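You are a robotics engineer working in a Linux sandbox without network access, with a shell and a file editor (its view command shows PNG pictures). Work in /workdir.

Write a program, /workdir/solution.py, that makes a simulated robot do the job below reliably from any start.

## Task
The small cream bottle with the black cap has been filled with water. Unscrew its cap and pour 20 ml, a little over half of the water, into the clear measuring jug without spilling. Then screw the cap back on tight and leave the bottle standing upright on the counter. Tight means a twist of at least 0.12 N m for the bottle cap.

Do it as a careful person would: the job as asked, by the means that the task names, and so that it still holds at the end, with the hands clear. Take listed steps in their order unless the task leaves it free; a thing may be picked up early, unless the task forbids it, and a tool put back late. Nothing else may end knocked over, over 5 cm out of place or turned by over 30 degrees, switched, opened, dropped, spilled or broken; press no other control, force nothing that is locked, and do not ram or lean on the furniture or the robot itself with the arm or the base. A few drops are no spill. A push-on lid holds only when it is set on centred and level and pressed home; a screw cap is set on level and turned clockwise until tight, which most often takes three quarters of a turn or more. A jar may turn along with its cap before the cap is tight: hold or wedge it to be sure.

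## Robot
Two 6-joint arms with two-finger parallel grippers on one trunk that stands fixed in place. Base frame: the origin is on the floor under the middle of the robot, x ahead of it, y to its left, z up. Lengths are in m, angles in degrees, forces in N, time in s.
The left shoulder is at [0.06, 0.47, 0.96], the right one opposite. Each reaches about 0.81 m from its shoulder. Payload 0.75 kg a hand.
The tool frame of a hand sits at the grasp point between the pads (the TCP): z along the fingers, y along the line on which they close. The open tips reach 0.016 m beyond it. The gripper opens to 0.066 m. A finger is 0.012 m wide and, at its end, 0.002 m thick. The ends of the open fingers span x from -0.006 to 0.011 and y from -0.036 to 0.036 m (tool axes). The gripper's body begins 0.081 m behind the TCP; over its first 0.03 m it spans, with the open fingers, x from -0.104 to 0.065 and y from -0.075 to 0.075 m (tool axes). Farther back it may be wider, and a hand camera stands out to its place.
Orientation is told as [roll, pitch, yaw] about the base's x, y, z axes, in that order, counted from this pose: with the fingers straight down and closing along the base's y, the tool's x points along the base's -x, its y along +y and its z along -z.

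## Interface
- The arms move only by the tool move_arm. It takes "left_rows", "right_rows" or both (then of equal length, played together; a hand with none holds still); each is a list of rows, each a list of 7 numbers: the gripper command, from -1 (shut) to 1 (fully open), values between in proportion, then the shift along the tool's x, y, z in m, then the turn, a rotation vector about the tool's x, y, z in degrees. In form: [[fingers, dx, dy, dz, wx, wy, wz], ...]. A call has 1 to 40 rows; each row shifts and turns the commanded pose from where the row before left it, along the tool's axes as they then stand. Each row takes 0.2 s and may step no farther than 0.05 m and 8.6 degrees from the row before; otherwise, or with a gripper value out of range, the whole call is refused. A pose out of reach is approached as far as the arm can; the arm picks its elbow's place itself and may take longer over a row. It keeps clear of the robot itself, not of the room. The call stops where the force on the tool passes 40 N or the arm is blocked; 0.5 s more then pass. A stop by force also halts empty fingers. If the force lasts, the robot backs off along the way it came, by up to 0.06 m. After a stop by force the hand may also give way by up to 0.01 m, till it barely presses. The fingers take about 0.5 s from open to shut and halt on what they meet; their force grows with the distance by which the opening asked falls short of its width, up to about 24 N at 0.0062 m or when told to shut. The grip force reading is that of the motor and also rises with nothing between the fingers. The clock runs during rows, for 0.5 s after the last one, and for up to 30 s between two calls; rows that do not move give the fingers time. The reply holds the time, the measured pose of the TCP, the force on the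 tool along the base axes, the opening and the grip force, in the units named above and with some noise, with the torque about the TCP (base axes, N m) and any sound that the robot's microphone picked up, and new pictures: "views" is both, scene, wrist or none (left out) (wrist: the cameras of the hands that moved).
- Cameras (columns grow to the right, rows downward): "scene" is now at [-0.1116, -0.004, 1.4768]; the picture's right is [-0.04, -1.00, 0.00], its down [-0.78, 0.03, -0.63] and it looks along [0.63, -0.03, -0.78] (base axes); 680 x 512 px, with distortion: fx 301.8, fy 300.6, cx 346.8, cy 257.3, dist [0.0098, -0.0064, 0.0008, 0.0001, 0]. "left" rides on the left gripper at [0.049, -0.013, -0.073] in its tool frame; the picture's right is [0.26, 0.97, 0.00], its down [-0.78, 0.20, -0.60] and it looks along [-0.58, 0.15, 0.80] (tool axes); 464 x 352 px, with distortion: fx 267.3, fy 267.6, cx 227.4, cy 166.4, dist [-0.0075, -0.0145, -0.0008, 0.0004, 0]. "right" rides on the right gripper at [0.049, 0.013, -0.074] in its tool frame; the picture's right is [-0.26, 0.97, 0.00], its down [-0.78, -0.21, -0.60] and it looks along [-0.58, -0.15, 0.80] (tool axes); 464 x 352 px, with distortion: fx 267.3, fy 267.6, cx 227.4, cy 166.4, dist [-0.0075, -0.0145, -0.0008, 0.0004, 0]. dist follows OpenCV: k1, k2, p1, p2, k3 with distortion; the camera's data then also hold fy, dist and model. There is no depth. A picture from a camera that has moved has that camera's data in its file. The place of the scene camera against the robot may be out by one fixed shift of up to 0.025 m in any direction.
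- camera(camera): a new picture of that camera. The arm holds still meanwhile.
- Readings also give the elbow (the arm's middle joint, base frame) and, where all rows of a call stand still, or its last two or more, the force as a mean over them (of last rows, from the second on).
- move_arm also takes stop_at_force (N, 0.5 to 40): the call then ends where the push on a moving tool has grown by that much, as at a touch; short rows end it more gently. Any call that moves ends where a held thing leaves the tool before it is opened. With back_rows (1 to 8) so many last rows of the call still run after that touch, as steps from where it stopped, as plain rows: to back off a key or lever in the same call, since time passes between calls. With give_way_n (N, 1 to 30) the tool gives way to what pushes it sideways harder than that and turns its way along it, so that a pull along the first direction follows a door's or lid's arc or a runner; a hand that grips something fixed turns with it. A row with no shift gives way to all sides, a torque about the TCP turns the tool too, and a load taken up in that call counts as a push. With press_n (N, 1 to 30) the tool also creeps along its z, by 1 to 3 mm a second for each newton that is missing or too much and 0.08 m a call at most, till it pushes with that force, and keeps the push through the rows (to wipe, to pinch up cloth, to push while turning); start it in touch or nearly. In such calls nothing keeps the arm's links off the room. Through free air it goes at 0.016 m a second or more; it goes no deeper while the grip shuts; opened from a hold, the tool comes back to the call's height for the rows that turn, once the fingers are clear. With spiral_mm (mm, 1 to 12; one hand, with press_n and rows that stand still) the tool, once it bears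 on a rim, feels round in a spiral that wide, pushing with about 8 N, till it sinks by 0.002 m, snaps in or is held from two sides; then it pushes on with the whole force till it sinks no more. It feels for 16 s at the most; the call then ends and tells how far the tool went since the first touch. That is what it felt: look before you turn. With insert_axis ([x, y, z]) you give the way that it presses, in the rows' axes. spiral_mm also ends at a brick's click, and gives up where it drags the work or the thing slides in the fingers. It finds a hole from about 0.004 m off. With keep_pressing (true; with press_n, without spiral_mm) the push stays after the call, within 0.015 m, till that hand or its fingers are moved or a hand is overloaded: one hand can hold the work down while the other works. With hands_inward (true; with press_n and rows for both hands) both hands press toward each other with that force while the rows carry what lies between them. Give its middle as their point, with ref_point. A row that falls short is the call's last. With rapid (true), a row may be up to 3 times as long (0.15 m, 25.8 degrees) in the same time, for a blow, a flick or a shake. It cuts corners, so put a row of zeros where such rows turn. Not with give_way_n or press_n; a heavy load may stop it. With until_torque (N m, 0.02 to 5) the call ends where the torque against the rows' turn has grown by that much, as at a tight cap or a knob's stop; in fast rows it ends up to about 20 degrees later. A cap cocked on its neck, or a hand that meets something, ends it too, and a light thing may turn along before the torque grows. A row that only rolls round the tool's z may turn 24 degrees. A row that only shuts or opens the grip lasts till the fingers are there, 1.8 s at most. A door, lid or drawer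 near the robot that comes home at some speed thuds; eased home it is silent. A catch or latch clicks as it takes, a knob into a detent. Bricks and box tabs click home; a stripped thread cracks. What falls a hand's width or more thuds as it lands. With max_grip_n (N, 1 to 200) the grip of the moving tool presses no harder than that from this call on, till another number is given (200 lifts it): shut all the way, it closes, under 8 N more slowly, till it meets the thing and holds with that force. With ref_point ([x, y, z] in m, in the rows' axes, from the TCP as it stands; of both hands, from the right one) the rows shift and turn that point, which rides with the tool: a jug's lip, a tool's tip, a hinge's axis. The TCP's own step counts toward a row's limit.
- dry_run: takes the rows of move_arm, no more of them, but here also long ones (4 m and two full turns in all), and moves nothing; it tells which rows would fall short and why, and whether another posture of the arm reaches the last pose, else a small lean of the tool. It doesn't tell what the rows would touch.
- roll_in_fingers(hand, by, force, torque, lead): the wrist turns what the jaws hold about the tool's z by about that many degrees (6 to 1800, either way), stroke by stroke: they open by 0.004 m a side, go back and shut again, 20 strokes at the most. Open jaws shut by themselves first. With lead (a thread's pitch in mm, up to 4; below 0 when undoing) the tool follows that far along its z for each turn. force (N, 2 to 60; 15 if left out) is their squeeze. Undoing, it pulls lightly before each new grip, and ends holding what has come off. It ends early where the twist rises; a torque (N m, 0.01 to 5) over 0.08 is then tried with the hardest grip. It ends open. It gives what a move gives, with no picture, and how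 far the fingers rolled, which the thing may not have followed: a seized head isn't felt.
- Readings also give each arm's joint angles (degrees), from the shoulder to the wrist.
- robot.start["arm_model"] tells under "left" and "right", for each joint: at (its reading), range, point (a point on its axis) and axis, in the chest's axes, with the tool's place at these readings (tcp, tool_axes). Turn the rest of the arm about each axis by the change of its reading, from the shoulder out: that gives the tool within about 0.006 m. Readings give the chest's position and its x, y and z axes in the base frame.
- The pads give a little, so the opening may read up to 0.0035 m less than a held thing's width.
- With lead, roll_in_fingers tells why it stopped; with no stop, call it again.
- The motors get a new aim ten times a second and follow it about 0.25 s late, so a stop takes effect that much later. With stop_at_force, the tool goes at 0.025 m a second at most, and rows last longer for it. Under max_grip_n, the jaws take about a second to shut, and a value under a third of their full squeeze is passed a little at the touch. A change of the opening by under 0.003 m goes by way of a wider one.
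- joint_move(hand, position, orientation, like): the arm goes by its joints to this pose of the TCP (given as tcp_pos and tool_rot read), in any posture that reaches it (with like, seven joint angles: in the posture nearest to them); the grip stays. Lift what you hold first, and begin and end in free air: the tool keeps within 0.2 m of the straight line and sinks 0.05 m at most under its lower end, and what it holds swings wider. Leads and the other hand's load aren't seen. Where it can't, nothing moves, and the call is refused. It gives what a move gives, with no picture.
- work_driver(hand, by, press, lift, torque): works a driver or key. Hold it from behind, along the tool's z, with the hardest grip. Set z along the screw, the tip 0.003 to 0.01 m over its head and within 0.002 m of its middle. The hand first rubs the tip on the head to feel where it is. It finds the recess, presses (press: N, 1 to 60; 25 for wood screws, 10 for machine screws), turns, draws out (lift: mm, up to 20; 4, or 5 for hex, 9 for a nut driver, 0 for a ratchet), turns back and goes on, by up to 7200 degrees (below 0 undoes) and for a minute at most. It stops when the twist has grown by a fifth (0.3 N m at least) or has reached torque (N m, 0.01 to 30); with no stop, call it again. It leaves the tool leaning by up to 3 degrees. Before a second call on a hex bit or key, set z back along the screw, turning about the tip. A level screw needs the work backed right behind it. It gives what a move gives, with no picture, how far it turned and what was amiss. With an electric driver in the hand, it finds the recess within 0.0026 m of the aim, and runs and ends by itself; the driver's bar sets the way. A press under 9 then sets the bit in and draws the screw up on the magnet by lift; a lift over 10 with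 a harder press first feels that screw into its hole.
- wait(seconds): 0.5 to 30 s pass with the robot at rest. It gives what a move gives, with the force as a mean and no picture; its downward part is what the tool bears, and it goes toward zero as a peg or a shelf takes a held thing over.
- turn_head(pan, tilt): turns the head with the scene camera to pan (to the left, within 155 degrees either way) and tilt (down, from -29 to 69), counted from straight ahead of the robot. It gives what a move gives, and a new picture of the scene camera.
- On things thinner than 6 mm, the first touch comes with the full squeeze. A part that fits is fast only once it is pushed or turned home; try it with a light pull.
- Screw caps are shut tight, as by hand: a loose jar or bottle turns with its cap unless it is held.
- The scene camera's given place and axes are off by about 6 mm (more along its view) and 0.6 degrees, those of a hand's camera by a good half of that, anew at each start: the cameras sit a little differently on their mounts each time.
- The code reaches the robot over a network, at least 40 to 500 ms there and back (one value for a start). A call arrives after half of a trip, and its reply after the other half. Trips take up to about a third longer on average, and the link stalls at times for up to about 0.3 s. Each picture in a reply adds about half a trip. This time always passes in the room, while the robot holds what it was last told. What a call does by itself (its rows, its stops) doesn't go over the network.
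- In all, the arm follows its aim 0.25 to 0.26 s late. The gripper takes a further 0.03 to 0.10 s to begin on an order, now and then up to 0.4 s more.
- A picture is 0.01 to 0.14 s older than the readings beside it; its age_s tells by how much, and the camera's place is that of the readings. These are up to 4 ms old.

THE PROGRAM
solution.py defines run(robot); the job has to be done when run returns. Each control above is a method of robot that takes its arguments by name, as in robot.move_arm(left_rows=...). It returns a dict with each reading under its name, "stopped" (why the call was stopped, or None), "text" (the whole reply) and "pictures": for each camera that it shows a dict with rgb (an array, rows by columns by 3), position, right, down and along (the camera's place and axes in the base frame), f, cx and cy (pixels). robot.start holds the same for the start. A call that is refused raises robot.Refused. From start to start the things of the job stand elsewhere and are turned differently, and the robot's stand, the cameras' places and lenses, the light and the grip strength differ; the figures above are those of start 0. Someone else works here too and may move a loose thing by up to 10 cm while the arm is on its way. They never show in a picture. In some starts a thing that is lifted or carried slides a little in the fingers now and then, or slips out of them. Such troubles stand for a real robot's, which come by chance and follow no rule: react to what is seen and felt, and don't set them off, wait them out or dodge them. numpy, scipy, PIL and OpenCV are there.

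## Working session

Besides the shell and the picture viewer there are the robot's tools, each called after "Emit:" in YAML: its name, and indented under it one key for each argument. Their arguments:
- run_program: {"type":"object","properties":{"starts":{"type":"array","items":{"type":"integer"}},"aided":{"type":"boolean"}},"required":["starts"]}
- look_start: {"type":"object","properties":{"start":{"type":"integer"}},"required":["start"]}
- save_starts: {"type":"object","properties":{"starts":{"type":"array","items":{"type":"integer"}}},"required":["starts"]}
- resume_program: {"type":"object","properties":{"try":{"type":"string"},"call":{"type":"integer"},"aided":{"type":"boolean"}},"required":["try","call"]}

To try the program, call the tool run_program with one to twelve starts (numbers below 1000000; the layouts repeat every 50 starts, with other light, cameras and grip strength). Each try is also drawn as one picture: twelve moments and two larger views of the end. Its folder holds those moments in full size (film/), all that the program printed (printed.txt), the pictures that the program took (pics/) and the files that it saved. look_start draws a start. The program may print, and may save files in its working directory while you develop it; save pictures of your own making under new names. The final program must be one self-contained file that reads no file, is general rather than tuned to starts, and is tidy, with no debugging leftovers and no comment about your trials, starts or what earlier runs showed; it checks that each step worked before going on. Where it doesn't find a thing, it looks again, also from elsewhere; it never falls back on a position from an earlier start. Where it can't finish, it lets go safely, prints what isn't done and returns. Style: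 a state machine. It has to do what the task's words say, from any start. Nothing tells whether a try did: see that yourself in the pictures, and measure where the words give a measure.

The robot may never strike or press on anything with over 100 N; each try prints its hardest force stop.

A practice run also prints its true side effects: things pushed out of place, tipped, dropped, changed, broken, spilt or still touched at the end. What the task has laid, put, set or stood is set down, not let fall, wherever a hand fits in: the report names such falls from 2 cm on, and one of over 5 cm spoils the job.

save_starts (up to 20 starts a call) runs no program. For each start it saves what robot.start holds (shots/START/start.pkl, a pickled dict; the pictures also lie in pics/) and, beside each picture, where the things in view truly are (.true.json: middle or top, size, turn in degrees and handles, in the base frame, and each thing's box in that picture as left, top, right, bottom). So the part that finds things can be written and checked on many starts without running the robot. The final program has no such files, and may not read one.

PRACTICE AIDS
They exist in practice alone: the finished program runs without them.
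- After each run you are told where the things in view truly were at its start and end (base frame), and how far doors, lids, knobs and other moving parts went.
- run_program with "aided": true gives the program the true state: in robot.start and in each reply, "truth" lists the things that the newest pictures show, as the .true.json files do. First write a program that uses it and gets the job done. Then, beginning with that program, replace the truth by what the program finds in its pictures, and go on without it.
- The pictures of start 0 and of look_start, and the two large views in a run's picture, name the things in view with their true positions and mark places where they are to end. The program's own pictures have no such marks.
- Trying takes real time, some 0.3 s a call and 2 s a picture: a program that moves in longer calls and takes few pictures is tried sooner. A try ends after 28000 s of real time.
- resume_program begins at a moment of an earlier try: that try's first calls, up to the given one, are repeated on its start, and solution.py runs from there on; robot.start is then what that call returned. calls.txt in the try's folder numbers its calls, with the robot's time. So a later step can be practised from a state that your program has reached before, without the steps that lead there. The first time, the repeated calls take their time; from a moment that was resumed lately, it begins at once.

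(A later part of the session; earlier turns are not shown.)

```bash
cd /workdir && cat src/a_geometry.py src/b_arm.py src/c_view.py
```

```text
from collections import Counter
from itertools import product

import cv2
import numpy as np
from scipy.ndimage import gaussian_filter1d, map_coordinates
from scipy.optimize import minimize
from scipy.spatial.transform import Rotation

X, Y, Z = np.eye(3)
FINGERS_DOWN = np.diag([-1.0, 1.0, -1.0])


def unit(v):
    return v / np.linalg.norm(v, axis=-1, keepdims=True)


def turn(vector):
    """Rotation matrix of a rotation vector in degrees."""
    return cv2.Rodrigues(np.radians(np.asarray(vector, float)))[0]


def turn_vector(matrix):
    return Rotation.from_matrix(matrix).as_rotvec(degrees=True)


def angle_between(a, b):
    return np.degrees(np.arctan2(np.linalg.norm(np.cross(a, b)), np.dot(a, b)))


def swing(a, b):
    """The shortest rotation that takes direction a to direction b."""
    axis = np.cross(a, b)
    size = np.linalg.norm(axis)
    return turn(axis / size * angle_between(a, b)) if size > 1e-9 else np.eye(3)


class Pose:
    """A rigid transform; `@` applies it to another pose or to points."""

    def __init__(self, p=(0, 0, 0), R=np.eye(3)):
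        self.p, self.R = np.array(p, float), np.array(R, float)

    def __matmul__(self, other):
        if isinstance(other, Pose):
            return Pose(self.p + self.R @ other.p, self.R @ other.R)
        return np.asarray(other) @ self.R.T + self.p

    @property
    def inv(self):
        return Pose(-self.R.T @ self.p, self.R.T)

    @property
    def axis(self):
        return self.R[:, 2]

    def shifted(self, by):
        return Pose(self.p + by, self.R)

    def toward(self, other, part):
        spin = turn_vector(self.R.T @ other.R)
        return Pose(self.p + part * (other.p - self.p), self.R @ turn(part * spin))


class Kinematics:
    """Forward and inverse kinematics of one arm, from the robot's own arm model."""

    JOINTS = [0, 1, 3, 4, 5, 6]

    def __init__(self, model, chest):
        def pick(key):
            return np.array(model[key], float)[self.JOINTS]

        self.zero, self.limits = pick("at"), pick("range")
        self.points, self.axes = chest @ pick("point"), unit(pick("axis") @ chest.R.T)
        tool_axes = Rotation.from_matrix(np.array(model["tool_axes"]).T).as_matrix()
        self.tool = chest @ Pose(model["tcp"], tool_axes)
        self.shoulder = self.points[1]
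        self.clockwise = np.sign(self.axes[5] @ self.tool.axis)

    def solve(self, joints):
        """The tool's pose and the Jacobian (m and rad per rad) at these joint angles."""
        chain, points, axes = Pose(), [], []
        for point, axis, angle in zip(self.points, self.axes, joints - self.zero):
            points.append(chain @ point)
            axes.append(chain.R @ axis)
            R = turn(axis * angle)
            chain = chain @ Pose(point - R @ point, R)
        tool = chain @ self.tool
        return tool, np.hstack([np.cross(axes, tool.p - np.array(points)), axes]).T

    def forward(self, joints):
        return self.solve(joints)[0]

    def inverse(self, pose, seed, slack=0.001):
        """Joint angles near the seed that give this pose, or None if it is out of reach."""
        joints = np.array(seed, float)
        weight = np.array([1, 1, 1, 0.2, 0.2, 0.2])
        for _ in range(60):
            tool, jacobian = self.solve(joints)
            error = weight * np.r_[pose.p - tool.p, np.radians(turn_vector(pose.R @ tool.R.T))]
            if np.linalg.norm(error) < 2e-5:
                break
            J = weight[:, None] * jacobian
            step = np.degrees(np.linalg.solve(J.T @ J + 2e-5 * np.eye(6), J.T @ error))
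            joints = np.clip(joints + step * min(1, 20 / np.abs(step).max()), *self.limits.T)
        return joints if np.linalg.norm(error) < slack else None

    def clear_of_limits(self, joints):
        return joints is not None and np.abs(joints - self.limits.T).min() > 4


WRIST_TO_TCP = 0.2


class Setback(Exception):
    """A step did not work."""


class Arm:
    """One arm: keeps track of the commanded pose and turns goals into rows."""

    # How readily each joint is used for a fine correction (degrees).
    NIMBLE = np.array([2.0, 0.25, 0.6, 2.0, 2.0, 4.0])
    # Friction is greater upward than downward, so a joint rests a little off its band's middle.
    EASE = np.array([0.0, 0.25, 0.1, 0.0, 0.0, 0.0])

    def __init__(self, job, side):
        self.job, self.side = job, side
        start = job.reading
        chest = Pose(start["chest position"], np.array(start["chest axes"]).T)
        self.kin = Kinematics(start["arm_model"][side], chest)
        self.aim = self.pose
        self.grip, self.mount_share = 1.0, 0.4
        self.sag = np.array([0.0, -0.4, 0.0, 0.0, 0.0, 0.0])
        self.raised = self.facing(self.kin.shoulder + [0.22, 0, 0.19], 0)
        self.parking = self.facing(self.kin.shoulder + [0.42, 0, 0.17], 88)
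        self.given_mount = self.mount = self.pose.inv @ View(start["pictures"][side]).pose

    def read(self, name):
        return np.array(self.job.reading[f"{self.side}_{name}"], float)

    @property
    def pose(self):
        R = Rotation.from_euler("xyz", self.read("tool_rot"), degrees=True).as_matrix()
        return Pose(self.read("tcp_pos"), R @ FINGERS_DOWN)

    @property
    def joints(self):
        return self.read("joint angles")[Kinematics.JOINTS]

    @property
    def twist(self):
        """How far the last joint has rolled the tool clockwise."""
        return self.kin.clockwise * self.joints[5]

    @property
    def gap(self):
        return float(self.read("finger_gap"))

    @property
    def holds(self):
        return self.grip == -1 and self.gap > 0.012

    def look(self):
        """A new picture of the hand's camera, placed in the tool frame."""
        view = View(self.job.call("camera", camera=self.side)["pictures"][self.side], self.mount)
        for finger in finger_solids(self.gap):
            view.hide(finger)
        return view

    def calibrate(self):
        """Find where the hand's camera really sits; the fingers have to be open and empty."""
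        mount, share = calibrate_mount(self.look().picture, self.given_mount, self.gap)
        if share > self.mount_share:
            self.mount, self.mount_share = mount, share

    def facing(self, point, lean, yaw=0.0):
        """A tool pose that leans out from straight down, turned by yaw out of the arm's own plane."""
        out = point - self.kin.shoulder
        heading = np.degrees(np.arctan2(out[1], out[0])) + yaw
        return Pose(point, turn(heading * Z) @ turn(-lean * Y) @ FINGERS_DOWN)

    def reaches(self, pose):
        """Whether the arm takes this pose without being stretched out or at a joint's limit."""
        stretch = np.linalg.norm(pose.p - WRIST_TO_TCP * pose.axis - self.kin.shoulder)
        return stretch < 0.58 and self.kin.clear_of_limits(self.posture(pose))

    def near(self, pose):
        """The joint angles for a pose near the present one."""
        joints = self.kin.inverse(pose, self.joints, 0.012)
        if joints is None:
            raise Setback(f"a pose is out of the {self.side} arm's reach")
        return joints

    def posture(self, pose):
        """The elbow-up joint angles for a pose, with the forearm near its plane, or None."""
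        wrist = pose.p - WRIST_TO_TCP * pose.axis - self.kin.shoulder
        heading = np.degrees(np.arctan2(wrist[1], wrist[0]))
        sign, lean = self.kin.axes[0, 2], angle_between(pose.axis, -Z)
        roll = turn_vector(self.facing(pose.p, lean).R.T @ pose.R)[2]
        for seed_roll in (roll, -roll):
            joints = self.kin.inverse(pose, [sign * heading, 10, 90, 0, 80 - 1.2 * lean, -sign * seed_roll])
            if joints is not None and abs(joints[3]) < 80:
                return joints
        return None

    def play(self, poses, **options):
        rows, before = [], self.near(self.pose)
        for pose in poses:
            step = self.aim.inv @ pose
            rows.append([self.grip, *step.p.tolist(), *turn_vector(step.R).tolist()])
            self.aim = pose
        for i in range(0, len(rows), 40):
            reply = self.job.call("move_arm", **{self.side + "_rows": rows[i:i + 40]}, **options)
            if reply["stopped"]:
                self.aim = self.pose
                if "until_torque" in options and "torque" in reply["stopped"]:
                    return reply
                raise Setback(f"the {self.side} arm was stopped: {reply['stopped']}")
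            if "out of reach" in reply["text"]:
                self.jump(self.pose)
                raise Setback(f"the {self.side} arm fell short of its goal")
        self.learn_sag(before)
        return reply

    def jump(self, goal):
        """Go to a pose by the robot's own joint move, which can pass the wrist's straight position."""
        joints = self.posture(goal)
        if joints is None:
            raise Setback(f"a pose is out of the {self.side} arm's reach")
        angles = Rotation.from_matrix(goal.R @ FINGERS_DOWN).as_euler("xyz", degrees=True)
        reply = self.job.call("joint_move", hand=self.side, position=goal.p.tolist(), orientation=angles.tolist(),
                              like=np.insert(joints, 2, 0).tolist())
        self.aim = self.pose if reply["stopped"] else goal
        if reply["stopped"]:
            raise Setback(f"the {self.side} arm was stopped: {reply['stopped']}")

    def follow(self, path, step, spin, **options):
        """Move along path(0..1), easing in and out, in rows of at most this step and spin."""
        samples = [path(part) for part in np.linspace(0, 1, 13)]
        moves = [a.inv @ b for a, b in zip(samples, samples[1:])]
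        need = 12 * max(max(np.linalg.norm(m.p) / step, np.linalg.norm(turn_vector(m.R)) / spin) for m in moves)
        count = int(np.ceil(need)) + (3 if need > 2 else 1)
        speed = np.minimum(np.minimum(np.arange(count), np.arange(count)[::-1]) + 1, 3)
        poses = [path(part) for part in np.cumsum(speed) / speed.sum()]
        return self.play(poses + poses[-1:], **options)

    def line(self, goal, step=0.02, spin=6, **options):
        start = self.aim
        return self.follow(lambda part: start.toward(goal, part), step, spin, **options)

    def shift(self, by, step=0.012):
        """Move in a straight line by as much of this shift as the joints allow."""
        for part in np.linspace(1, 0.2, 5):
            goal = self.aim.shifted(part * by)
            if self.kin.clear_of_limits(self.kin.inverse(goal, self.joints)):
                self.line(goal, step)
                break

    def back_off(self, distance, step=0.012):
        self.shift(-distance * self.aim.axis, step)

    def sweep(self, goal, step=0.04, spin=7.5, **options):
        """Go to a far pose by even motion of all joints."""
        first, last = self.near(self.aim), self.posture(goal)
        if last is None:
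            raise Setback(f"a pose is out of the {self.side} arm's reach")
        if first[4] * last[4] < 0:
            return self.jump(goal)
        last = last + self.sag
        return self.follow(lambda part: self.kin.forward(first + part * (last - first)), step, spin, **options)

    @property
    def friction(self):
        """By how many degrees each joint trails its command."""
        stretch = np.linalg.norm((self.pose.p - self.kin.shoulder)[:2])
        return np.array([0.14, np.interp(stretch, [0.33, 0.6], [0.85, 1.2]), 0.42, 0.14, 0.18, 0.15])

    def learn_sag(self, before):
        """Update the steady part of the gap between command and joint, after a free move."""
        now, aimed = (self.kin.inverse(pose, self.joints) for pose in (self.pose, self.aim))
        if now is not None and aimed is not None:
            lead, moved, friction = aimed - now, now - before, self.friction
            self.sag = np.where(np.abs(moved) > 0.3, lead - np.sign(moved) * friction,
                                np.clip(self.sag, lead - friction, lead + friction))

    def nudge(self, goal, fine=False):
        """One correction toward a near goal, leading each joint by its friction."""
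        now = self.near(self.pose)
        if fine:
            tool, jacobian = self.kin.solve(now)
            weight = 1 / np.r_[[0.0005] * 3, [np.radians(0.8)] * 3]
            J = weight[:, None] * jacobian * np.radians(self.NIMBLE)
            error = weight * np.r_[goal.p - tool.p, np.radians(turn_vector(goal.R @ tool.R.T))]
            change = self.NIMBLE * np.linalg.solve(J.T @ J + np.eye(6), J.T @ error)
        else:
            change = self.near(goal) - now
        moving = np.abs(change) > [0.03, 0.2, 0.12, 0.08, 0.08, 0.3]
        self.line(self.kin.forward(now + self.sag + moving * (change + np.sign(change) * self.friction)), 0.01)

    def rest(self):
        """Command the pose that the arm has, so that it does not creep."""
        self.line(self.kin.forward(self.near(self.pose) + self.sag + self.EASE))

    def settle(self, goal, within=0.001, tries=8):
        """Bring the measured pose to a near goal."""
        for _ in range(tries):
            miss = self.pose.inv @ goal
            off, askew = np.linalg.norm(miss.p), np.linalg.norm(turn_vector(miss.R))
            if off < within and askew < 1.2:
                break
            self.nudge(goal, fine=off < 0.003 and askew < 1.2)
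        self.rest()

    def go(self, goal, within=0.002, step=0.015):
        """Move in a straight line to a goal for the measured pose."""
        if np.linalg.norm(goal.p - self.pose.p) > 0.02:
            self.line(self.kin.forward(self.near(goal) + self.sag), step)
        self.settle(goal, within)

    def roll_to(self, twist, spin=16, advance=0.0, **options):
        """Turn the last joint, and advance along the tool meanwhile."""
        start, by = self.aim, twist - self.kin.clockwise * self.near(self.aim)[5]
        return self.follow(lambda part: start @ Pose(part * advance * Z, turn(part * by * Z)), 0.01, spin, **options)

    def fingers(self, opening, **options):
        """Set the opening in m; 0 grips with the full force."""
        self.grip = min(1.0, 2 * opening / 0.066 - 1)
        return self.play([self.aim] * 2, **options)


class View:
    """A picture together with the pose of its camera in some frame."""

    def __init__(self, picture, pose=None):
        self.picture = picture
        self.rgb = np.asarray(picture["rgb"], np.float32)
        self.gray = self.rgb.mean(axis=2)
        self.focal = np.array([picture["f"], picture.get("fy", picture["f"])])
        self.centre = np.array([picture["cx"], picture["cy"]])
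        self.dist = np.array(picture.get("dist", np.zeros(5)), float)
        axes = np.column_stack([picture["right"], picture["down"], picture["along"]])
        self.free = np.ones(self.gray.shape, np.uint8)
        self.pose = pose or Pose(picture["position"], Rotation.from_matrix(axes).as_matrix())

    def distort(self, x, y):
        k1, k2, p1, p2, k3 = self.dist
        r2 = np.minimum(x * x + y * y, 3.0)
        radial = 1 + r2 * (k1 + r2 * (k2 + r2 * k3))
        return np.stack([x * radial + 2 * p1 * x * y + p2 * (r2 + 2 * x * x),
                         y * radial + 2 * p2 * x * y + p1 * (r2 + 2 * y * y)], axis=-1)

    def project(self, points):
        seen = self.pose.inv @ points
        depth = np.maximum(seen[..., 2], 1e-3)
        return self.distort(seen[..., 0] / depth, seen[..., 1] / depth) * self.focal + self.centre

    def ray(self, pixels):
        wanted = (np.asarray(pixels, float) - self.centre) / self.focal
        flat = wanted
        for _ in range(4):
            flat = flat + wanted - self.distort(flat[..., 0], flat[..., 1])
        return unit(np.concatenate([flat, np.ones_like(flat[..., :1])], axis=-1)) @ self.pose.R.T

    def at_height(self, pixels, height):
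        ray = self.ray(pixels)
        return self.pose.p + ray * (height - self.pose.p[2]) / ray[..., 2:]

    def shows(self, pixels, margin=2):
        size = np.array(self.gray.shape[::-1])
        within = np.all((pixels >= margin) & (pixels <= size - 1 - margin), axis=-1)
        column, row = np.moveaxis(np.clip(pixels, 0, size - 1).round().astype(int), -1, 0)
        return within & (self.free[row, column] > 0)

    def hide(self, points, margin=2):
        """Mark the convex solid spanned by these points as blocking the view."""
        corners = cv2.convexHull(np.clip(self.project(points), -5000, 5000).round().astype(np.int32))
        cv2.fillConvexPoly(self.free, corners, 0)
        cv2.polylines(self.free, [corners], True, 0, 2 * margin)

    def sample(self, pixels, image=None):
        image = self.gray if image is None else image
        return map_coordinates(image, [pixels[..., 1], pixels[..., 0]], order=1, mode="nearest")

    def colours(self, pixels):
        return np.stack([self.sample(pixels, self.rgb[..., channel]) for channel in range(3)], axis=-1)


class Outline:
    """Points on the edge of a dark shape, with the edge's direction and the way outward."""

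    def __init__(self, points, along, outward):
        self.points = points
        self.along = np.broadcast_to(along, points.shape)
        self.outward = np.broadcast_to(outward, points.shape)

    @staticmethod
    def join(parts):
        return Outline(*(np.vstack([getattr(part, key) for part in parts])
                         for key in ("points", "along", "outward")))

    def only(self, keep):
        return Outline(self.points[keep], self.along[keep], self.outward[keep])

    def in_picture(self, view, pose):
        """Pixels of the points and the picture's outward normals there."""
        pixels = view.project(pose @ self.points)
        along = unit(view.project(pose @ (self.points + 1e-4 * self.along)) - pixels + 1e-12)
        outward = view.project(pose @ (self.points + 1e-4 * self.outward)) - pixels
        normals = along[:, ::-1] * [1, -1]
        return pixels, normals * np.sign(np.sum(normals * outward, axis=1, keepdims=True))


def find_edges(view, pixels, normals, reach):
    """Offset along each normal, and height, of the clearest step from dark to bright."""
    steps = np.arange(-reach - 2, reach + 2.01, 0.25)
    line = pixels[:, None] + steps[:, None] * normals[:, None]
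    aside = (normals[:, ::-1] * [1, -1])[:, None]
    profile = sum(view.sample(line + k * aside) for k in (-1, 0, 1)) / 3
    rise, steps = profile[:, 8:] - profile[:, :-8], steps[4:-4]
    merit = rise / np.sqrt(profile[:, :-8] + 20) * np.exp(-0.25 * (steps / reach) ** 2)
    best = merit[:, 4:-4].argmax(axis=1) + 4
    window = best[:, None] + np.arange(-4, 5)
    near = np.take_along_axis(rise, window, axis=1)
    height = near.max(axis=1)
    weight = np.maximum(near - 0.7 * height[:, None], 0) + 1e-9
    return np.sum(weight * steps[window], axis=1) / weight.sum(axis=1), height


def nudged(pose, change):
    return pose @ Pose(change[:3], turn(change[3:]))


def fit_outline(view, shape, pose, spread, reaches=(5, 4, 3, 2, 2), prior=None):
    """Fit a shape's pose to the picture's edges.

    shape(view, pose) gives the Outline; spread tells how far the pose may lie from the prior
    (m and degrees, in the shape's axes). Gives the pose and the share of the outline found.
    """
    prior, spread = prior or pose, np.array(spread, float)
    nudges = np.diag([1e-5] * 3 + [1e-2] * 3)
    share = 0.0
    for reach in reaches:
        outline = shape(view, pose)
        pixels, normals = outline.in_picture(view, pose)
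        shown = view.shows(pixels)
        if shown.sum() < 8:
            return pose, 0.0
        points, pixels, normals = outline.points[shown], pixels[shown], normals[shown]
        offsets, heights = find_edges(view, pixels, normals, reach)
        J = np.stack([np.sum((view.project(nudged(pose, n) @ points) - pixels) * normals, axis=1)
                      / n.max() for n in nudges], axis=1) * spread
        back = pose.inv @ prior
        home = np.r_[back.p, turn_vector(back.R)] / spread
        trust = np.clip((heights - 4) / 12, 0, 1)
        change = np.zeros(6)
        for scale in np.linspace(reach / 2, reach / 5, 6):
            weight = trust / (1 + ((offsets - J @ change) / scale) ** 2) ** 2 / scale ** 2
            change = np.linalg.solve(J.T @ (weight[:, None] * J) + np.eye(6),
                                     J.T @ (weight * offsets) + home)
        share = np.sum((np.abs(offsets - J @ change) < 0.8) & (heights > 8)) / max(len(points), 22)
        pose = nudged(pose, change * spread)
    return pose, share


def best_shift(view, outline, pose, shifts):
    """Of these shifts of the pose, the one at which the outline is darkest inside against outside."""
    _, normals = outline.in_picture(view, pose)
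    pixels = view.project((pose @ outline.points)[None] + shifts[:, None])
    light = np.log(cv2.GaussianBlur(view.gray, (0, 0), 1.0) + 15)
    contrast = view.sample(pixels + 2 * normals, light) - view.sample(pixels - 2 * normals, light)
    score = np.sum(np.clip(contrast, -0.5, 0.5) * view.shows(pixels), axis=1)
    return pose.shifted(shifts[score.argmax()])


def grid(*ranges):
    """All points within +-extent at the given step, for each (extent, step)."""
    axes = [np.arange(-round(extent / step), round(extent / step) + 1) * step for extent, step in ranges]
    return np.stack(np.meshgrid(*axes, indexing="ij"), axis=-1).reshape(-1, len(ranges))


# Straight edges of a finger as the hand's camera sees them, in mm: x, distance behind the
# pad's face and z of both ends, then the way outward.
FINGER_EDGES = [((9.8, 4.89, 9.0), (16.7, 19.36, -25.0), (1, 0, 0)),
                ((-1.96, 0.23, 13.0), (-17.47, 4.51, -30.0), (-1, -1, 0)),
                ((4.5, 0.07, 15.21), (-1.0, 0.0, 14.98), (0, -1, 1))]
HAND_CORNERS = [(0.065, 0, -0.081), (0.03, 0.075, -0.081), (0.03, -0.075, -0.081)]


def finger_outline(gap):
    parts = []
    for side in (-1, 1):
        for (first, last, outward), count in zip(FINGER_EDGES, (20, 26, 8)):
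            flip = np.array([1, side, 1])
            points = np.linspace(first, last, count) / 1000 + [0, gap / 2, 0]
            parts.append(Outline(points * flip, unit(points[-1] - points[0]) * flip, outward * flip))
    return Outline.join(parts)


def finger_solids(gap):
    """Corner points of both fingers in the tool frame."""
    corners = np.array([(8.8, 0, 15.4), (8.8, 2.8, 14), (-1.6, 0, 15), (19.8, 25.7, -40), (-24.7, 6.5, -50),
                        (15, 45, -40), (-24.7, 45, -50)]) / 1000 + [0, gap / 2, 0]
    return [corners * [1, side, 1] for side in (-1, 1)]


def calibrate_mount(picture, mount, gap):
    """The camera's true pose in the tool frame, from where it sees its own fingers."""
    view, outline = View(picture, Pose()), finger_outline(gap)
    outline = Outline(mount.inv @ outline.points, outline.along @ mount.R, outline.outward @ mount.R)
    shift = best_shift(view, outline, Pose(), grid((0.008, 0.0008), (0.008, 0.0008), (0.014, 0.002)))
    shift, share = fit_outline(view, lambda *_: outline, shift, [0.002, 0.002, 0.004, 0.2, 0.2, 0.3], prior=Pose())
    return mount @ shift.inv, share
```

```bash
cd /workdir && cat src/d_shapes.py src/e_counter.py
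```

```text
def circles(profile, count=48):
    """Points on circles about the z axis, one circle for each (radius, height) in mm."""
    angle = np.linspace(0, 2 * np.pi, count, endpoint=False)
    return np.vstack([np.column_stack([r * np.cos(angle), r * np.sin(angle), np.full(count, z)])
                      for r, z in profile]) / 1000


def hull_outline(view, pose, points, count=90):
    """The silhouette of the convex solid spanned by these points."""
    pixels = view.project(pose @ points)
    corners = cv2.convexHull(pixels.astype(np.float32), returnPoints=False).ravel()
    corners = np.append(corners, corners[0])
    length = np.r_[0, np.cumsum(np.linalg.norm(np.diff(pixels[corners], axis=0), axis=1) + 1e-6)]
    at = np.interp(np.linspace(0, length[-1], count, endpoint=False), length, np.arange(len(length)))
    first, last = points[corners[at.astype(int)]], points[corners[at.astype(int) + 1]]
    edge = first + (at % 1)[:, None] * (last - first)
    return Outline(edge, unit(last - first), unit(edge - points.mean(axis=0)))


def outside(view, pose, outline, solid, margin=1.5):
    """The part of an outline that is not in front of, or behind, this convex solid."""
    hull = cv2.convexHull(view.project(pose @ solid).astype(np.float32))
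    depth = [cv2.pointPolygonTest(hull, tuple(pixel), True) for pixel in view.project(pose @ outline.points)]
    return outline.only(np.array(depth) < -margin)


def hole_outline(view, pose, radius, heights, count=40):
    """The edge of the hole through a flat ring."""
    rims = circles([(radius, z) for z in heights], count).reshape(2, count, 3)
    eye = pose.inv @ view.pose.p
    radial = unit(rims[0] * [1, 1, 0])
    near_side = radial @ unit(eye * [1, 1, 0]) > 0
    points = np.where((near_side == (eye[2] > rims[0, 0, 2]))[:, None], rims[1], rims[0])
    return Outline(points, np.cross(Z, radial), -radial)


# The cap, and the dark ring on the bottle's neck, from the middle of the shut cap's top.
CAP = circles([(10.9, 0), (11.7, -0.5), (12, -1.6), (12, -14.75), (11.7, -15.15)])
RING = circles([(11.6, -20.6), (12, -19.9), (12, -19.35), (11.6, -18.65)])
BODY = circles([(15.5, -93), (15.5, -32)])
CAP_HEIGHT, BOTTLE_HEIGHT, BOTTLE_RADIUS, BORE = 0.015, 0.093, 0.0155, 0.014
MIDDLE_TO_TOP = Pose(CAP_HEIGHT / 2 * Z)
CLEAR_LEVEL = 0.11


def stands(cap):
    return cap.axis[2] > 0.7


def levelled(cap):
    """The cap's pose with its bottle standing plumb, or lying flat."""
    return Pose(cap.p) if stands(cap) else Pose(cap.p, swing(Z, unit(cap.axis * [1, 1, 0])))


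def cap_outline(view, pose):
    return hull_outline(view, pose, CAP)


def ring_outline(view, pose):
    return Outline.join([hull_outline(view, pose, RING, 60), hole_outline(view, pose, 8.7, (-20.2, -19.0))])


def head_outline(view, pose):
    """Cap and ring as one dark shape, as they look from above or from afar."""
    return hull_outline(view, pose, np.vstack([CAP, RING]))


def shut_outline(view, pose):
    """The cap on its bottle, with the ring under it, as they look from the side."""
    return Outline.join([outside(view, pose, cap_outline(view, pose), RING),
                         outside(view, pose, ring_outline(view, pose), CAP)])


def behind(shape, *solids):
    """The shape without the parts that these solids, given in its own frame, cover."""
    def uncovered(view, pose):
        outline = shape(view, pose)
        for solid in solids:
            outline = outside(view, pose, outline, solid, 2.5)
        return outline
    return uncovered


def best_fit(fits):
    return max(fits, key=lambda fit: fit[1])


def track(view, shape, pose, reach, tilt=3.0):
    """Fit a shape that lies within reach of this pose; gives its pose and the share of it found."""
    step, depths = max(0.001, reach / 25), round(reach / 0.01)
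    shifts = grid((reach, step), (reach, step), (0, 1)) @ view.pose.R.T
    spread = [max(reach, 0.003)] * 3 + [tilt, tilt, 0.01]
    fits = []
    for depth in 0.007 * np.arange(-depths, depths + 1):
        first = pose.shifted(depth * unit(pose.p - view.pose.p))
        first = best_shift(view, shape(view, first), first, shifts)
        fits.append(fit_outline(view, shape, first, spread, (4, 3, 3, 2, 2)))
    return best_fit(fits)


def wall(view, pose, angles, heights, radius, slope=0.0):
    """Pixels of the bottle's wall: a row for each height over its foot, a column for each bearing."""
    angle, height = np.meshgrid(np.radians(angles), heights)
    height = height + slope * radius * np.sin(angle - angle.mean())
    points = np.stack([radius * np.cos(angle), radius * np.sin(angle), height - BOTTLE_HEIGHT], axis=-1)
    return view.project(pose @ points)


def bearing(pose, point):
    """The angle round the pose's z axis at which a point lies."""
    x, y, _ = pose.inv @ point
    return np.degrees(np.arctan2(y, x))


def find_window(looks):
    """The bearing of the gap in the yellowish label, from (view, bottle's pose) all round."""
    angles = np.array([bearing(pose, view.pose.p) + np.arange(-45, 46, 5) for view, pose in looks])
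    colours = np.array([view.colours(wall(view, pose, seen, np.linspace(0.02, 0.05, 16), BOTTLE_RADIUS)) + 5
                        for (view, pose), seen in zip(looks, angles)])
    yellowness = np.median(np.log(colours[..., 0] / colours[..., 2]), axis=1)
    greyness = yellowness.max(axis=0) - yellowness
    grey = np.clip(greyness / np.maximum(greyness.max(axis=0), 0.03), 0.3, 0.7) - 0.5
    centres = np.arange(0, 360, 3)
    nearness = np.cos(np.radians(angles.ravel() - centres[:, None]))
    return centres[(np.clip(4 * (nearness - 0.35), -1, 1) @ grey.ravel()).argmax()]


def water_solid(level):
    return circles([(1000 * BORE, -90), (1000 * BORE, 1000 * (level - BOTTLE_HEIGHT) + 1)])


def find_level(view, pose, lowest, highest):
    """The water's height over the bottle's foot, and how clearly it shows.

    The surface meets the wall in a straight bright line, with the water brighter and bluer than the air.
    """
    angles = bearing(pose, view.pose.p) + np.linspace(-42, 42, 25)
    heights = np.arange(highest + 0.004, lowest - 0.004, -0.0002)
    strips = np.log(10 + np.array([view.colours(wall(view, pose, angles, heights, BORE, slope))
                                   for slope in np.linspace(-0.16, 0.16, 17)]))
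    light, blue = strips.mean(axis=-1), strips[..., 2] - strips[..., :2].mean(axis=-1)
    line = -np.roll(gaussian_filter1d(light, 2.5, axis=1, order=2), -3, axis=1)
    marks = 5 * gaussian_filter1d(light, 2, axis=1, order=1) + 15 * (gaussian_filter1d(blue, 4, axis=1, order=1) + line)
    score = np.sort(marks, axis=2)[:, 20:-20, 3:11].mean(axis=2).max(axis=0)
    return heights[20 + score.argmax()], score.max()


def fit_open_bottle(view, place, level, reach):
    """Fit the ring of the bottle in the right hand; its lean shows only once the water has left it free."""
    shape = behind(ring_outline, water_solid(level))
    leans = (-0.02,) if level > 0.05 else (-0.09, -0.03, 0.03)
    return best_fit(track(view, shape, Pose(place, swing(Z, [-1, 0, lean])), reach, 2) for lean in leans)


COUNTER = 0.80
JUG_HEIGHT = 0.145
JUG_FOOT = 0.040


class Plan:
    """A picture laid out on a level plane over the counter, as seen from above."""

    STEP = 0.002

    def __init__(self, view, height):
        x, y = np.meshgrid(np.arange(0.1, 0.74, self.STEP), np.arange(-0.6, 0.62, self.STEP), indexing="ij")
        self.points = np.stack([x, y, np.full_like(x, height)], axis=-1)
        pixels = view.project(self.points)
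        self.shown = view.shows(pixels, 6)
        self.rgb = cv2.remap(view.rgb, pixels.astype(np.float32), None, cv2.INTER_CUBIC,
                             borderMode=cv2.BORDER_REPLICATE).clip(0)
        self.light = np.log(self.rgb.mean(axis=2) + 10)

    def around(self, image, radius, count):
        """For each place, the image's values at so many points on a circle round it."""
        angles = np.linspace(0, 2 * np.pi, count, endpoint=False)
        moves = radius / self.STEP * np.column_stack([np.cos(angles), np.sin(angles)])
        return np.array([cv2.warpAffine(image, np.array([[1, 0, -dy], [0, 1, -dx]]), image.shape[::-1],
                                        borderMode=cv2.BORDER_REPLICATE) for dx, dy in moves])

    def peaks(self, score, least, count):
        """The best places, at least 3 cm apart, with their scores."""
        score, found = np.where(self.shown, score, -np.inf), []
        while len(found) < count and score.max() > least:
            place = self.points[np.unravel_index(score.argmax(), score.shape)]
            found.append((place, score.max()))
            score[np.linalg.norm(self.points - place, axis=-1) < 0.03] = -np.inf
        return found


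def find_jug(view, last):
    """The middle of the thin dark circle in the jug's foot and its apparent radius, or None.

    Water blurs the circle, so a weaker match will do at the place where it was last seen.
    """
    plan = Plan(view, COUNTER)
    grey = cv2.GaussianBlur(np.log((plan.rgb[..., 2] + 10) / (plan.rgb[..., 0] + 10)), (0, 0), 1.5)
    step = plan.around(grey, JUG_FOOT + 0.004, 24) - plan.around(grey, JUG_FOOT + 0.022, 24)
    greyer = np.sort(np.clip(step, -0.1, 0.1), axis=0)[12:].mean(axis=0) / 0.1
    lines = []
    for radius in JUG_FOOT * np.array([0.985, 1.015, 1.045]):
        inner, line, outer = (plan.around(plan.light, radius + dr, 36) for dr in (-0.005, 0, 0.005))
        lines.append(np.clip(np.minimum(inner, outer) - line, -0.02, 0.04).mean(axis=0) / 0.04)
    score = np.max(lines, axis=0) + 0.5 * greyer
    if last is not None:
        moved = np.linalg.norm(plan.points - last, axis=-1)
        score += np.interp(moved, [0.01, 0.014, 0.12, 0.15], [0.28, 0.05, 0.05, -0.1])
    found = plan.peaks(score, 0.95, 1)
    if not found:
        return None
    if last is not None and np.linalg.norm(found[0][0] - last) < 0.012:
        return last, JUG_FOOT
    rim, light = circles([(1000, 0)], 90), np.log(view.gray + 10)

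    def paleness(circle):
        inner, line, outer = (view.sample(view.project(np.r_[circle[:2], COUNTER] + (circle[2] + dr) * rim), light)
                              for dr in (-0.004, 0, 0.004))
        return np.clip(line - (inner + outer) / 2, -0.15, 0.05).mean()

    first = np.r_[found[0][0][:2], JUG_FOOT]
    circle = minimize(paleness, first, method="Nelder-Mead",
                      options={"initial_simplex": first + 0.0015 * np.eye(4, 3), "xatol": 1e-5}).x
    return np.r_[circle[:2], COUNTER], circle[2]


def find_caps(view, height):
    """The middles of small black spots at this height, the clearest first, with their scores."""
    plan = Plan(view, height)
    light = cv2.GaussianBlur(plan.light, (0, 0), 1.0)
    inside = np.maximum(plan.around(light, 0.007, 8).mean(axis=0), light)
    outside = np.sort(plan.around(light, 0.022, 12), axis=0)[2:7].mean(axis=0)
    return plan.peaks(outside - inside, 0.3, 24)


def find_ring(view, near):
    """The middle of the open bottle's dark ring, at the height of this point and near it, or None."""
    places, light = near + grid((0.072, 0.0012), (0.072, 0.0012), (0, 1)), np.log(view.gray + 10)
    across, scores = unit(np.cross(Z, near - view.pose.p)), []
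    for lean in (-12, -6, 0, 6, 12):
        rims = [circles([(radius, 0)], 16) @ turn(lean * across).T for radius in (5, 10.3, 15.5)]
        inner, line, outer = (view.sample(view.project(places[:, None] + rim), light) for rim in rims)
        scores.append(np.clip(np.minimum(inner, outer) - line, -0.1, 0.15).mean(axis=1) / 0.15)
    score = np.max(scores, axis=0)
    return places[score.argmax()] if score.max() > 0.85 else None


def counter_colour(view):
    """The commonest colour of the counter within the arms' reach."""
    points = np.c_[grid((0.12, 0.01), (0.3, 0.01)) + [0.42, 0.05], np.full(25 * 61, COUNTER)]
    pixels = view.project(points)
    return np.median(view.colours(pixels[view.shows(pixels)]), axis=0)


def bare_share(view, points, counter):
    """How many of these points of the counter have its colour."""
    odd = np.log((view.colours(view.project(points)) + 10) / (counter + 10))
    return np.mean((np.abs(odd.mean(axis=1)) < 0.45) & (np.ptp(odd, axis=1) < 0.2))


def find_standing_bottle(view):
    """The pose of a black cap over a foot that has bare counter round it, or None."""
    counter, found = counter_colour(view), [(0.5, None)]
    for middle, score in find_caps(view, COUNTER + BOTTLE_HEIGHT - CAP_HEIGHT / 2):
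        cap = Pose(middle) @ MIDDLE_TO_TOP
        bare = bare_share(view, cap @ circles([(32, -93), (45, -93)], 24), counter)
        cap = best_shift(view, head_outline(view, cap), cap, grid((0.016, 0.002), (0.016, 0.002), (0, 1)))
        cap, share = fit_outline(view, head_outline, cap, [0.005, 0.005, 0.001, 0.1, 0.1, 0.1], (2, 2))
        found.append((score * bare * share ** 2, Pose(cap.p)))
    return max(found, key=lambda item: item[0])[1]


def find_fallen_bottle(view):
    """The pose of a black cap at the end of a greyish body that lies on bare counter, or None."""
    counter, found = counter_colour(view), [(0.09, None)]
    blue = np.log((view.rgb[..., 2] + 10) / (view.rgb[..., 0] + 10))
    body = grid((0, 1), (0.008, 0.004), (0.028, 0.004)) - 0.058 * Z
    sides = np.vstack([body + 0.034 * Y, body - 0.034 * Y, body - 0.068 * Z])
    for middle, score in find_caps(view, COUNTER + BOTTLE_RADIUS):
        for heading in range(0, 360, 6):
            cap = Pose(middle, turn(heading * Z) @ turn(90 * Y)) @ MIDDLE_TO_TOP
            inside, beside = (view.sample(view.project(cap @ points), blue).mean() for points in (body, sides))
            found.append((np.sqrt(score) * (inside - beside) * bare_share(view, cap @ sides, counter) ** 2, cap))
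    return max(found, key=lambda item: item[0])[1]


def find_cap_near(view, guess):
    """The cap as a hand's camera sees it near this pose and at its height, or None."""
    found = [(0.7, None)]
    for middle, _ in find_caps(view, (guess @ MIDDLE_TO_TOP.inv).p[2])[:4]:
        cap, share = track(view, head_outline, Pose(middle, guess.R) @ MIDDLE_TO_TOP, 0.02)
        if np.linalg.norm(middle - guess.p) < 0.16 and abs(cap.p[2] - guess.p[2]) < 0.035:
            found.append((share, cap))
    return max(found, key=lambda item: item[0])[1]
```

```bash
cd /workdir && sed -n 1,330p src/g_job.py
```

```text
WANTED_ML = 20.0
ML_PER_M = 1e6 * np.pi * BORE ** 2
# Tilts of the right hand in degrees, and about how much more runs out for each further degree.
BRIM_TILT, FIRST_TILT, TILT_STEP, LAST_TILT = 62.0, 79.0, 4.5, 105.0
ML_PER_DEGREE = 1.6
# The twist to reach in N m: what is asked, with a margin for the reading's noise and friction.
TIGHT_TWIST = 0.12 + 0.15
# The left wrist rolls this many degrees to either side.
STROKE = 165
# Where the cap is held for both hands, the left hand's yaw there, and where the right one grips.
HAND_OVER = np.array([0.285, 0.185, 1.125])
SIDE_BY_SIDE = -50
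BODY_GRIP = np.array([0, 0, -0.053])
# For carrying, the left fingers reach this much past the cap, over the ring on the neck.
CARRY_DEPTH = 0.006
CARRY_HEIGHT, POUR_HEIGHT = COUNTER + 0.275, COUNTER + 0.245
HEAD_POSES = [(0, 50), (-25, 52), (20, 52), (-10, 64), (0, 38), (-45, 45), (40, 45)]
TRIES, MOST_SETBACKS = 4, 40


class Job:
    """What is known of the job, and its states; each state's method returns the name of the next.

    `closure` tells how the cap sits: shut (as found), loose, open (off, in the left hand),
    tight, or bare (given up).
    """

    def __init__(self, robot):
        self.robot, self.reading = robot, dict(robot.start)
        self.left, self.right = Arm(self, "left"), Arm(self, "right")
        self.closure, self.standing, self.pour_done = "shut", True, False
        self.tries = Counter()
        # Where the jug's foot is and where the cap was found, and errors in seeing and reaching them.
        self.jug = self.found = None
        self.head_error, self.hand_error = 0.0, np.zeros(3)
        # The cap's pose in each tool's frame, and the left tool's lean from the bottle's axis.
        self.cap_in_hand = self.bottle_in_hand = self.lean = None
        # The poses of the cap, and of the left and right tools, when the bottle is opened.
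        self.cap = self.seat = self.hold = self.held_at = None
        # The water's level at first and now, and what has been poured.
        self.full, self.level, self.poured = None, 0.061, 0.0
        # The deepest tilt so far, and how much deeper the next one is to be.
        self.tilt, self.deeper = FIRST_TILT - TILT_STEP, TILT_STEP

    def call(self, name, **arguments):
        try:
            reply = getattr(self.robot, name)(**arguments)
        except self.robot.Refused as refusal:
            raise Setback(f"{name} was refused: {refusal}") from refusal
        self.reading.update(reply)
        return reply

    # Looking

    def scene(self, pan, tilt):
        view = View(self.call("turn_head", pan=pan, tilt=tilt)["pictures"]["scene"])
        view.pose = view.pose.shifted(self.head_error * Z)
        return view

    def see_jug(self, head_poses):
        """Look for the jug; the known size of its foot also tells the head camera's true height."""
        for pan, tilt in head_poses:
            view = self.scene(pan, tilt)
            found = find_jug(view, self.jug)
            if found:
                foot = view.pose.p + (found[0] - view.pose.p) * JUG_FOOT / found[1]
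                self.head_error += COUNTER - foot[2]
                self.jug = np.r_[foot[:2], COUNTER]
                self.note("jug", self.jug, self.head_error)
                return True
        self.note("no jug")
        return False

    def see_cap(self, cap, reach, least=0.42, pivots=(0,)):
        """Where the left camera sees the cap on the bottle, given where it should be."""
        view, tool = self.left.look(), self.left.pose
        cap, shape = tool.inv @ cap, ring_outline if self.closure == "bare" else head_outline
        pose, share = best_fit(track(view, shape, Pose(cap.p, turn(-pivot * Y) @ cap.R), reach) for pivot in pivots)
        self.note("cap", pose, share)
        if share < least:
            raise Setback("the cap is not where it should be")
        return tool @ pose

    def look_closer(self, guess):
        """The cap's pose as the left camera sees it from above this guess; None if it is not there."""
        hand, style = self.left, self.choose_style(Pose(guess.p))
        if style is None:
            return None
        hand.sweep(self.cap_grasp(Pose(guess.p), *style) @ Pose([0.05, 0, -0.11]))
        view = hand.look()
        view.pose = hand.pose @ hand.mount
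        cap = find_cap_near(view, guess)
        if cap is None:
            hand.sweep(hand.raised)
        return cap

    def see_held_cap(self):
        """Note where the cap lies in the left fingers, in which it may slide, or pivot if they lean."""
        tool, pivots = self.left.pose, (0, 20, 40) if self.lean else (0,)
        if not self.left.holds:
            raise Setback("the cap has slipped from the fingers")
        self.cap_in_hand = tool.inv @ self.see_cap(tool @ self.cap_in_hand, 0.006, 0.3, pivots)
        if self.lean:
            self.lean = angle_between(self.cap_in_hand.axis, -Z)

    def see_neck(self, neck, reach):
        """Where the left camera sees the open bottle, as the pose that its cap has when shut."""
        view, tool = self.left.look(), self.left.pose
        if (self.cap_in_hand.inv @ tool.inv @ neck).p[2] < -0.015:
            self.cap_in_hand = track(view, cap_outline, self.cap_in_hand, reach / 3, 1.0)[0]
            self.note("own", self.cap_in_hand)
        view.hide(self.cap_in_hand @ CAP)
        pose, share = track(view, ring_outline, tool.inv @ neck, reach, 0.3)
        self.note("neck", self.cap_in_hand.inv @ pose, share)
        if share < 0.4:
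            raise Setback("the bottle's neck is not where it should be")
        return tool @ pose

    def see_bottle(self):
        """Note where the open bottle lies in the right fingers and the water's level; tells if both show."""
        view = self.right.look()
        bounds = (0.054, 0.064) if self.full is None else (0.013, min(0.064, self.level + 0.004))
        for reach in (0.012, 0.002):
            pose, share = fit_open_bottle(view, self.bottle_in_hand.p, self.level, reach)
            if share > 0.5:
                self.bottle_in_hand = pose
            level, clearness = find_level(view, self.bottle_in_hand, *bounds)
            if clearness > CLEAR_LEVEL:
                self.level = level
        self.note("level", level * 1000, clearness, pose, share, self.right.gap)
        return share > 0.5 and clearness > CLEAR_LEVEL

    def look_about(self, look, failure):
        """Repeat a look till it works, with the bottle in other places where glare or the arm spoils it."""
        if look():
            return
        over_jug = self.pouring_pose().p
        for aside in ((0, 0, 0.02), (0.03, 0.1, 0.02), (0, 0, 0.12), (0.03, -0.1, 0.02), self.hold.p - over_jug):
            pose = self.right.facing(over_jug + aside, 90)
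            if self.right.reaches(pose):
                self.right.sweep(pose, 0.025)
                if look():
                    return
        raise Setback(failure)

    # Choosing poses

    def cap_grasp(self, cap, lean=0, yaw=0):
        """The left tool's pose for gripping the cap, leaning so far from the bottle's axis."""
        middle = (cap @ MIDDLE_TO_TOP.inv).p
        across = unit(np.cross(cap.axis, -self.left.facing(middle, 0, yaw).R[:, 0] if stands(cap) else -Z))
        along = np.column_stack([np.cross(cap.axis, across), across, -cap.axis])
        return Pose(middle, along @ turn(-lean * Y)) @ Pose([0, 0, -0.009])

    def choose_style(self, cap):
        """The lean and yaw that reach the cap with least ado and keep the hand off the jug, or None."""
        hand = np.vstack([*finger_solids(0.05), HAND_CORNERS])

        def room(style):
            points = self.cap_grasp(cap, *style) @ hand
            low = points[points[:, 2] < COUNTER + JUG_HEIGHT + 0.02]
            return np.linalg.norm((low - self.jug)[:, :2], axis=1).min()

        if stands(cap):
            styles = [(0, -60), (0, 60), *product((0, 20, 30, 40, 50), (0, -20, 20, -40, 40))]
            styles.sort(key=lambda style: style[0] + abs(style[1]) / 5 + 1500 * max(0, 0.135 - room(style)))
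        else:
            styles = [style for style in ((65, 0), (57, 0), (50, 0)) if room(style) > 0.11]
        for style in styles:
            grasp = self.cap_grasp(cap, *style)
            if self.left.reaches(grasp) and self.left.reaches(grasp.shifted(0.06 * Z)):
                return style
        return None

    def high_over(self, pose):
        """A pose of the left hand from which the bottle clears the jug, as near over this one as can be."""
        inward = unit((self.left.kin.shoulder - pose.p) * [1, 1, 0])
        for pull in np.arange(0, 0.2, 0.02):
            high = Pose([*(pose.p + pull * inward)[:2], CARRY_HEIGHT], pose.R)
            if self.left.reaches(high):
                break
        return high

    def pouring_pose(self):
        """The right tool's pose, still upright, from which the tipped mouth comes over the jug's middle."""
        mouth = np.r_[(self.jug - self.hand_error)[:2], POUR_HEIGHT]
        tipped = turn(-90 * Z) @ self.bottle_in_hand.p * [0, 1, 1]
        for yaw in (0, 20, -20, 40, -40):
            pose = self.right.facing(mouth, 90, yaw)
            for _ in range(3):
                pose = self.right.facing(mouth - pose.R @ tipped, 90, yaw)
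            if self.right.reaches(pose) and self.right.posture(pose)[2] < 168:
                return pose
        raise Setback("the jug is out of reach")

    def choose_spot(self):
        """A bare place within easy reach and clear of the jug, as near as can be to where the bottle was found."""
        self.see_jug(HEAD_POSES[:2])
        view = self.scene(*HEAD_POSES[0])
        counter = counter_colour(view)

        def drawback(foot):
            bare = bare_share(view, foot + circles([(10, 0), (30, 0), (50, 0)], 16), counter)
            crowded = max(0, 0.2 - np.linalg.norm(foot - self.jug))
            return np.linalg.norm((foot - self.found.p)[:2]) + (1 - bare) + 5 * crowded

        for foot in sorted(grid((0.12, 0.015), (0.16, 0.02), (0, 1)) + [0.39, 0.18, COUNTER], key=drawback):
            grasps = [self.cap_grasp(Pose(foot + (BOTTLE_HEIGHT + lift) * Z), self.lean) for lift in (0, 0.08)]
            if np.linalg.norm((foot - self.left.kin.shoulder)[:2]) < 0.48 and all(map(self.left.reaches, grasps)):
                return foot
        raise Setback("there is no place for the bottle")

    # Motions that several states share

    def close_in(self, cap, backs, lean=0, yaw=0):
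        """Bring the open left fingers round the cap, looking at each distance; gives the cap's pose."""
        self.left.fingers(0.05)
        for back in backs:
            aim = cap if self.right.holds else levelled(cap)
            self.left.go(self.cap_grasp(aim, lean, yaw) @ Pose([0, 0, -back]), 0.001 + max(back, 0) / 25)
            cap = self.see_cap(levelled(cap), np.clip(0.006 + 0.4 * back, 0.006, 0.02))
        self.cap_in_hand, self.lean = self.left.pose.inv @ cap, lean
        return cap

    def centre_on_cap(self, *backs):
        self.left.roll_to(0)
        self.cap = self.close_in(levelled(self.cap), backs)

    def grip(self, arm):
        arm.fingers(0)
        self.note("gap", arm.gap)
        if not 0.016 < arm.gap < (0.027 if arm is self.left else 0.034):
            arm.fingers(0.05)
            raise Setback(f"the {arm.side} hand missed its grip")

    def let_go(self, arm, back=0.0):
        arm.rest()
        arm.fingers(0.05 if arm is self.left else 0.066)
        if back:
            arm.back_off(back)

    def rise(self):
        """Take the left hand up from the counter."""
        if self.left.pose.p[2] < CARRY_HEIGHT - 0.03:
            self.left.sweep(self.high_over(self.left.pose), 0.025)

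    def lower(self, height):
        """Lower what the left hand holds, of this height, on a bare spot till the counter bears it."""
        hand, grasp = self.left, self.cap_grasp(Pose(self.choose_spot() + height * Z), self.lean)
        self.note("spot", grasp.p)
        hand.sweep(self.high_over(grasp), 0.025)
        hand.sweep(grasp.shifted(0.07 * Z), 0.02)
        hand.go(grasp.shifted(0.045 * Z), 0.003, 0.01)
        hand.line(hand.aim.shifted(-0.02 * Z), 0.005)
        heights, pushes = [np.inf, hand.pose.p[2]], []
        for _ in range(20):
            hand.line(hand.aim.shifted(-0.004 * Z), 0.002)
            heights.append(hand.pose.p[2])
            pushes.append(hand.read("ft_force")[2])
            # Friction alone can halt the arm, but not once its command lies well below it and it feels a push.
            push, halted = pushes[-1] - np.median(pushes), heights[-3] - heights[-1] < 0.0025
            if push > 12 or (halted and push > 4 and hand.aim.p[2] < heights[-1] - 0.003):
                self.note("down", (hand.pose.p - grasp.p) * 1000, np.diff(heights[1:]) * 1000)
                return
        raise Setback("the counter was not felt")

    def tip(self, tilt):
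        """Tip the bottle and right it at once: a short gush doses more evenly than a stream left to run dry."""
        right = self.right
        right.roll_to(-BRIM_TILT, 6)
        down = np.linspace(0, tilt - BRIM_TILT, int((tilt - BRIM_TILT) / 2) + 2)[1:]
        angles = [*down, down[-1], *np.arange(down[-1] - 3, 0, -4), 0]
        right.play([right.aim @ Pose(R=turn(-angle * Z)) for angle in angles])
        self.say(f"tilt {tilt:.1f}")
        right.roll_to(0, 6)
        self.call("wait", seconds=1.5)

    def twist_after(self, by):
        """Roll the left hand on clockwise; gives the twist that it then exerts."""
        self.left.roll_to(self.left.twist + by, 4)
        return -self.left.read("torque") @ self.left.pose.axis

    # States

    def prepare(self):
        """Raise both hands and calibrate their cameras."""
        for arm in (self.left, self.right):
            arm.jump(arm.raised)
            arm.calibrate()
        self.right.jump(self.right.parking)
        self.right.calibrate()
        return "survey"

    def survey(self):
        """Find the jug and the bottle, which may have fallen over."""
        if not self.see_jug(HEAD_POSES):
            raise Setback("the jug was not found")
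        for pan, tilt in HEAD_POSES:
            view = self.scene(pan, tilt)
            for guess in (find_standing_bottle(view), find_fallen_bottle(view)):
                cap = guess and self.look_closer(guess)
                self.note("bottle", guess, cap)
                if cap:
                    self.found, self.standing = cap, stands(cap)
                    return "withdraw" if self.standing and self.closure == "tight" else "pick_up"
        raise Setback("the bottle was not found")

    def pick_up(self):
        """Grip the cap with the left hand and lift the bottle."""
        hand, cap = self.left, self.found
        self.see_jug(HEAD_POSES[:1])
        style = self.choose_style(levelled(cap))
        self.note("style", style)
        if style is None:
            raise Setback("the bottle is out of reach")
        self.found = self.close_in(cap, (0.07, 0.03, -CARRY_DEPTH if stands(cap) else 0), *style)
        self.grip(hand)
        self.standing = False
        hand.line(hand.aim.shifted(0.05 * Z), 0.01)
        self.see_held_cap()
        return "carry"

    def carry(self):
        """Hold the bottle upright where both hands reach it.

        A leaning grip cannot turn the bottle, so after one it is first stood nearer and picked up anew.
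        """
        goal = self.cap_grasp(Pose(HAND_OVER), self.lean, 0 if self.lean else SIDE_BY_SIDE)
```

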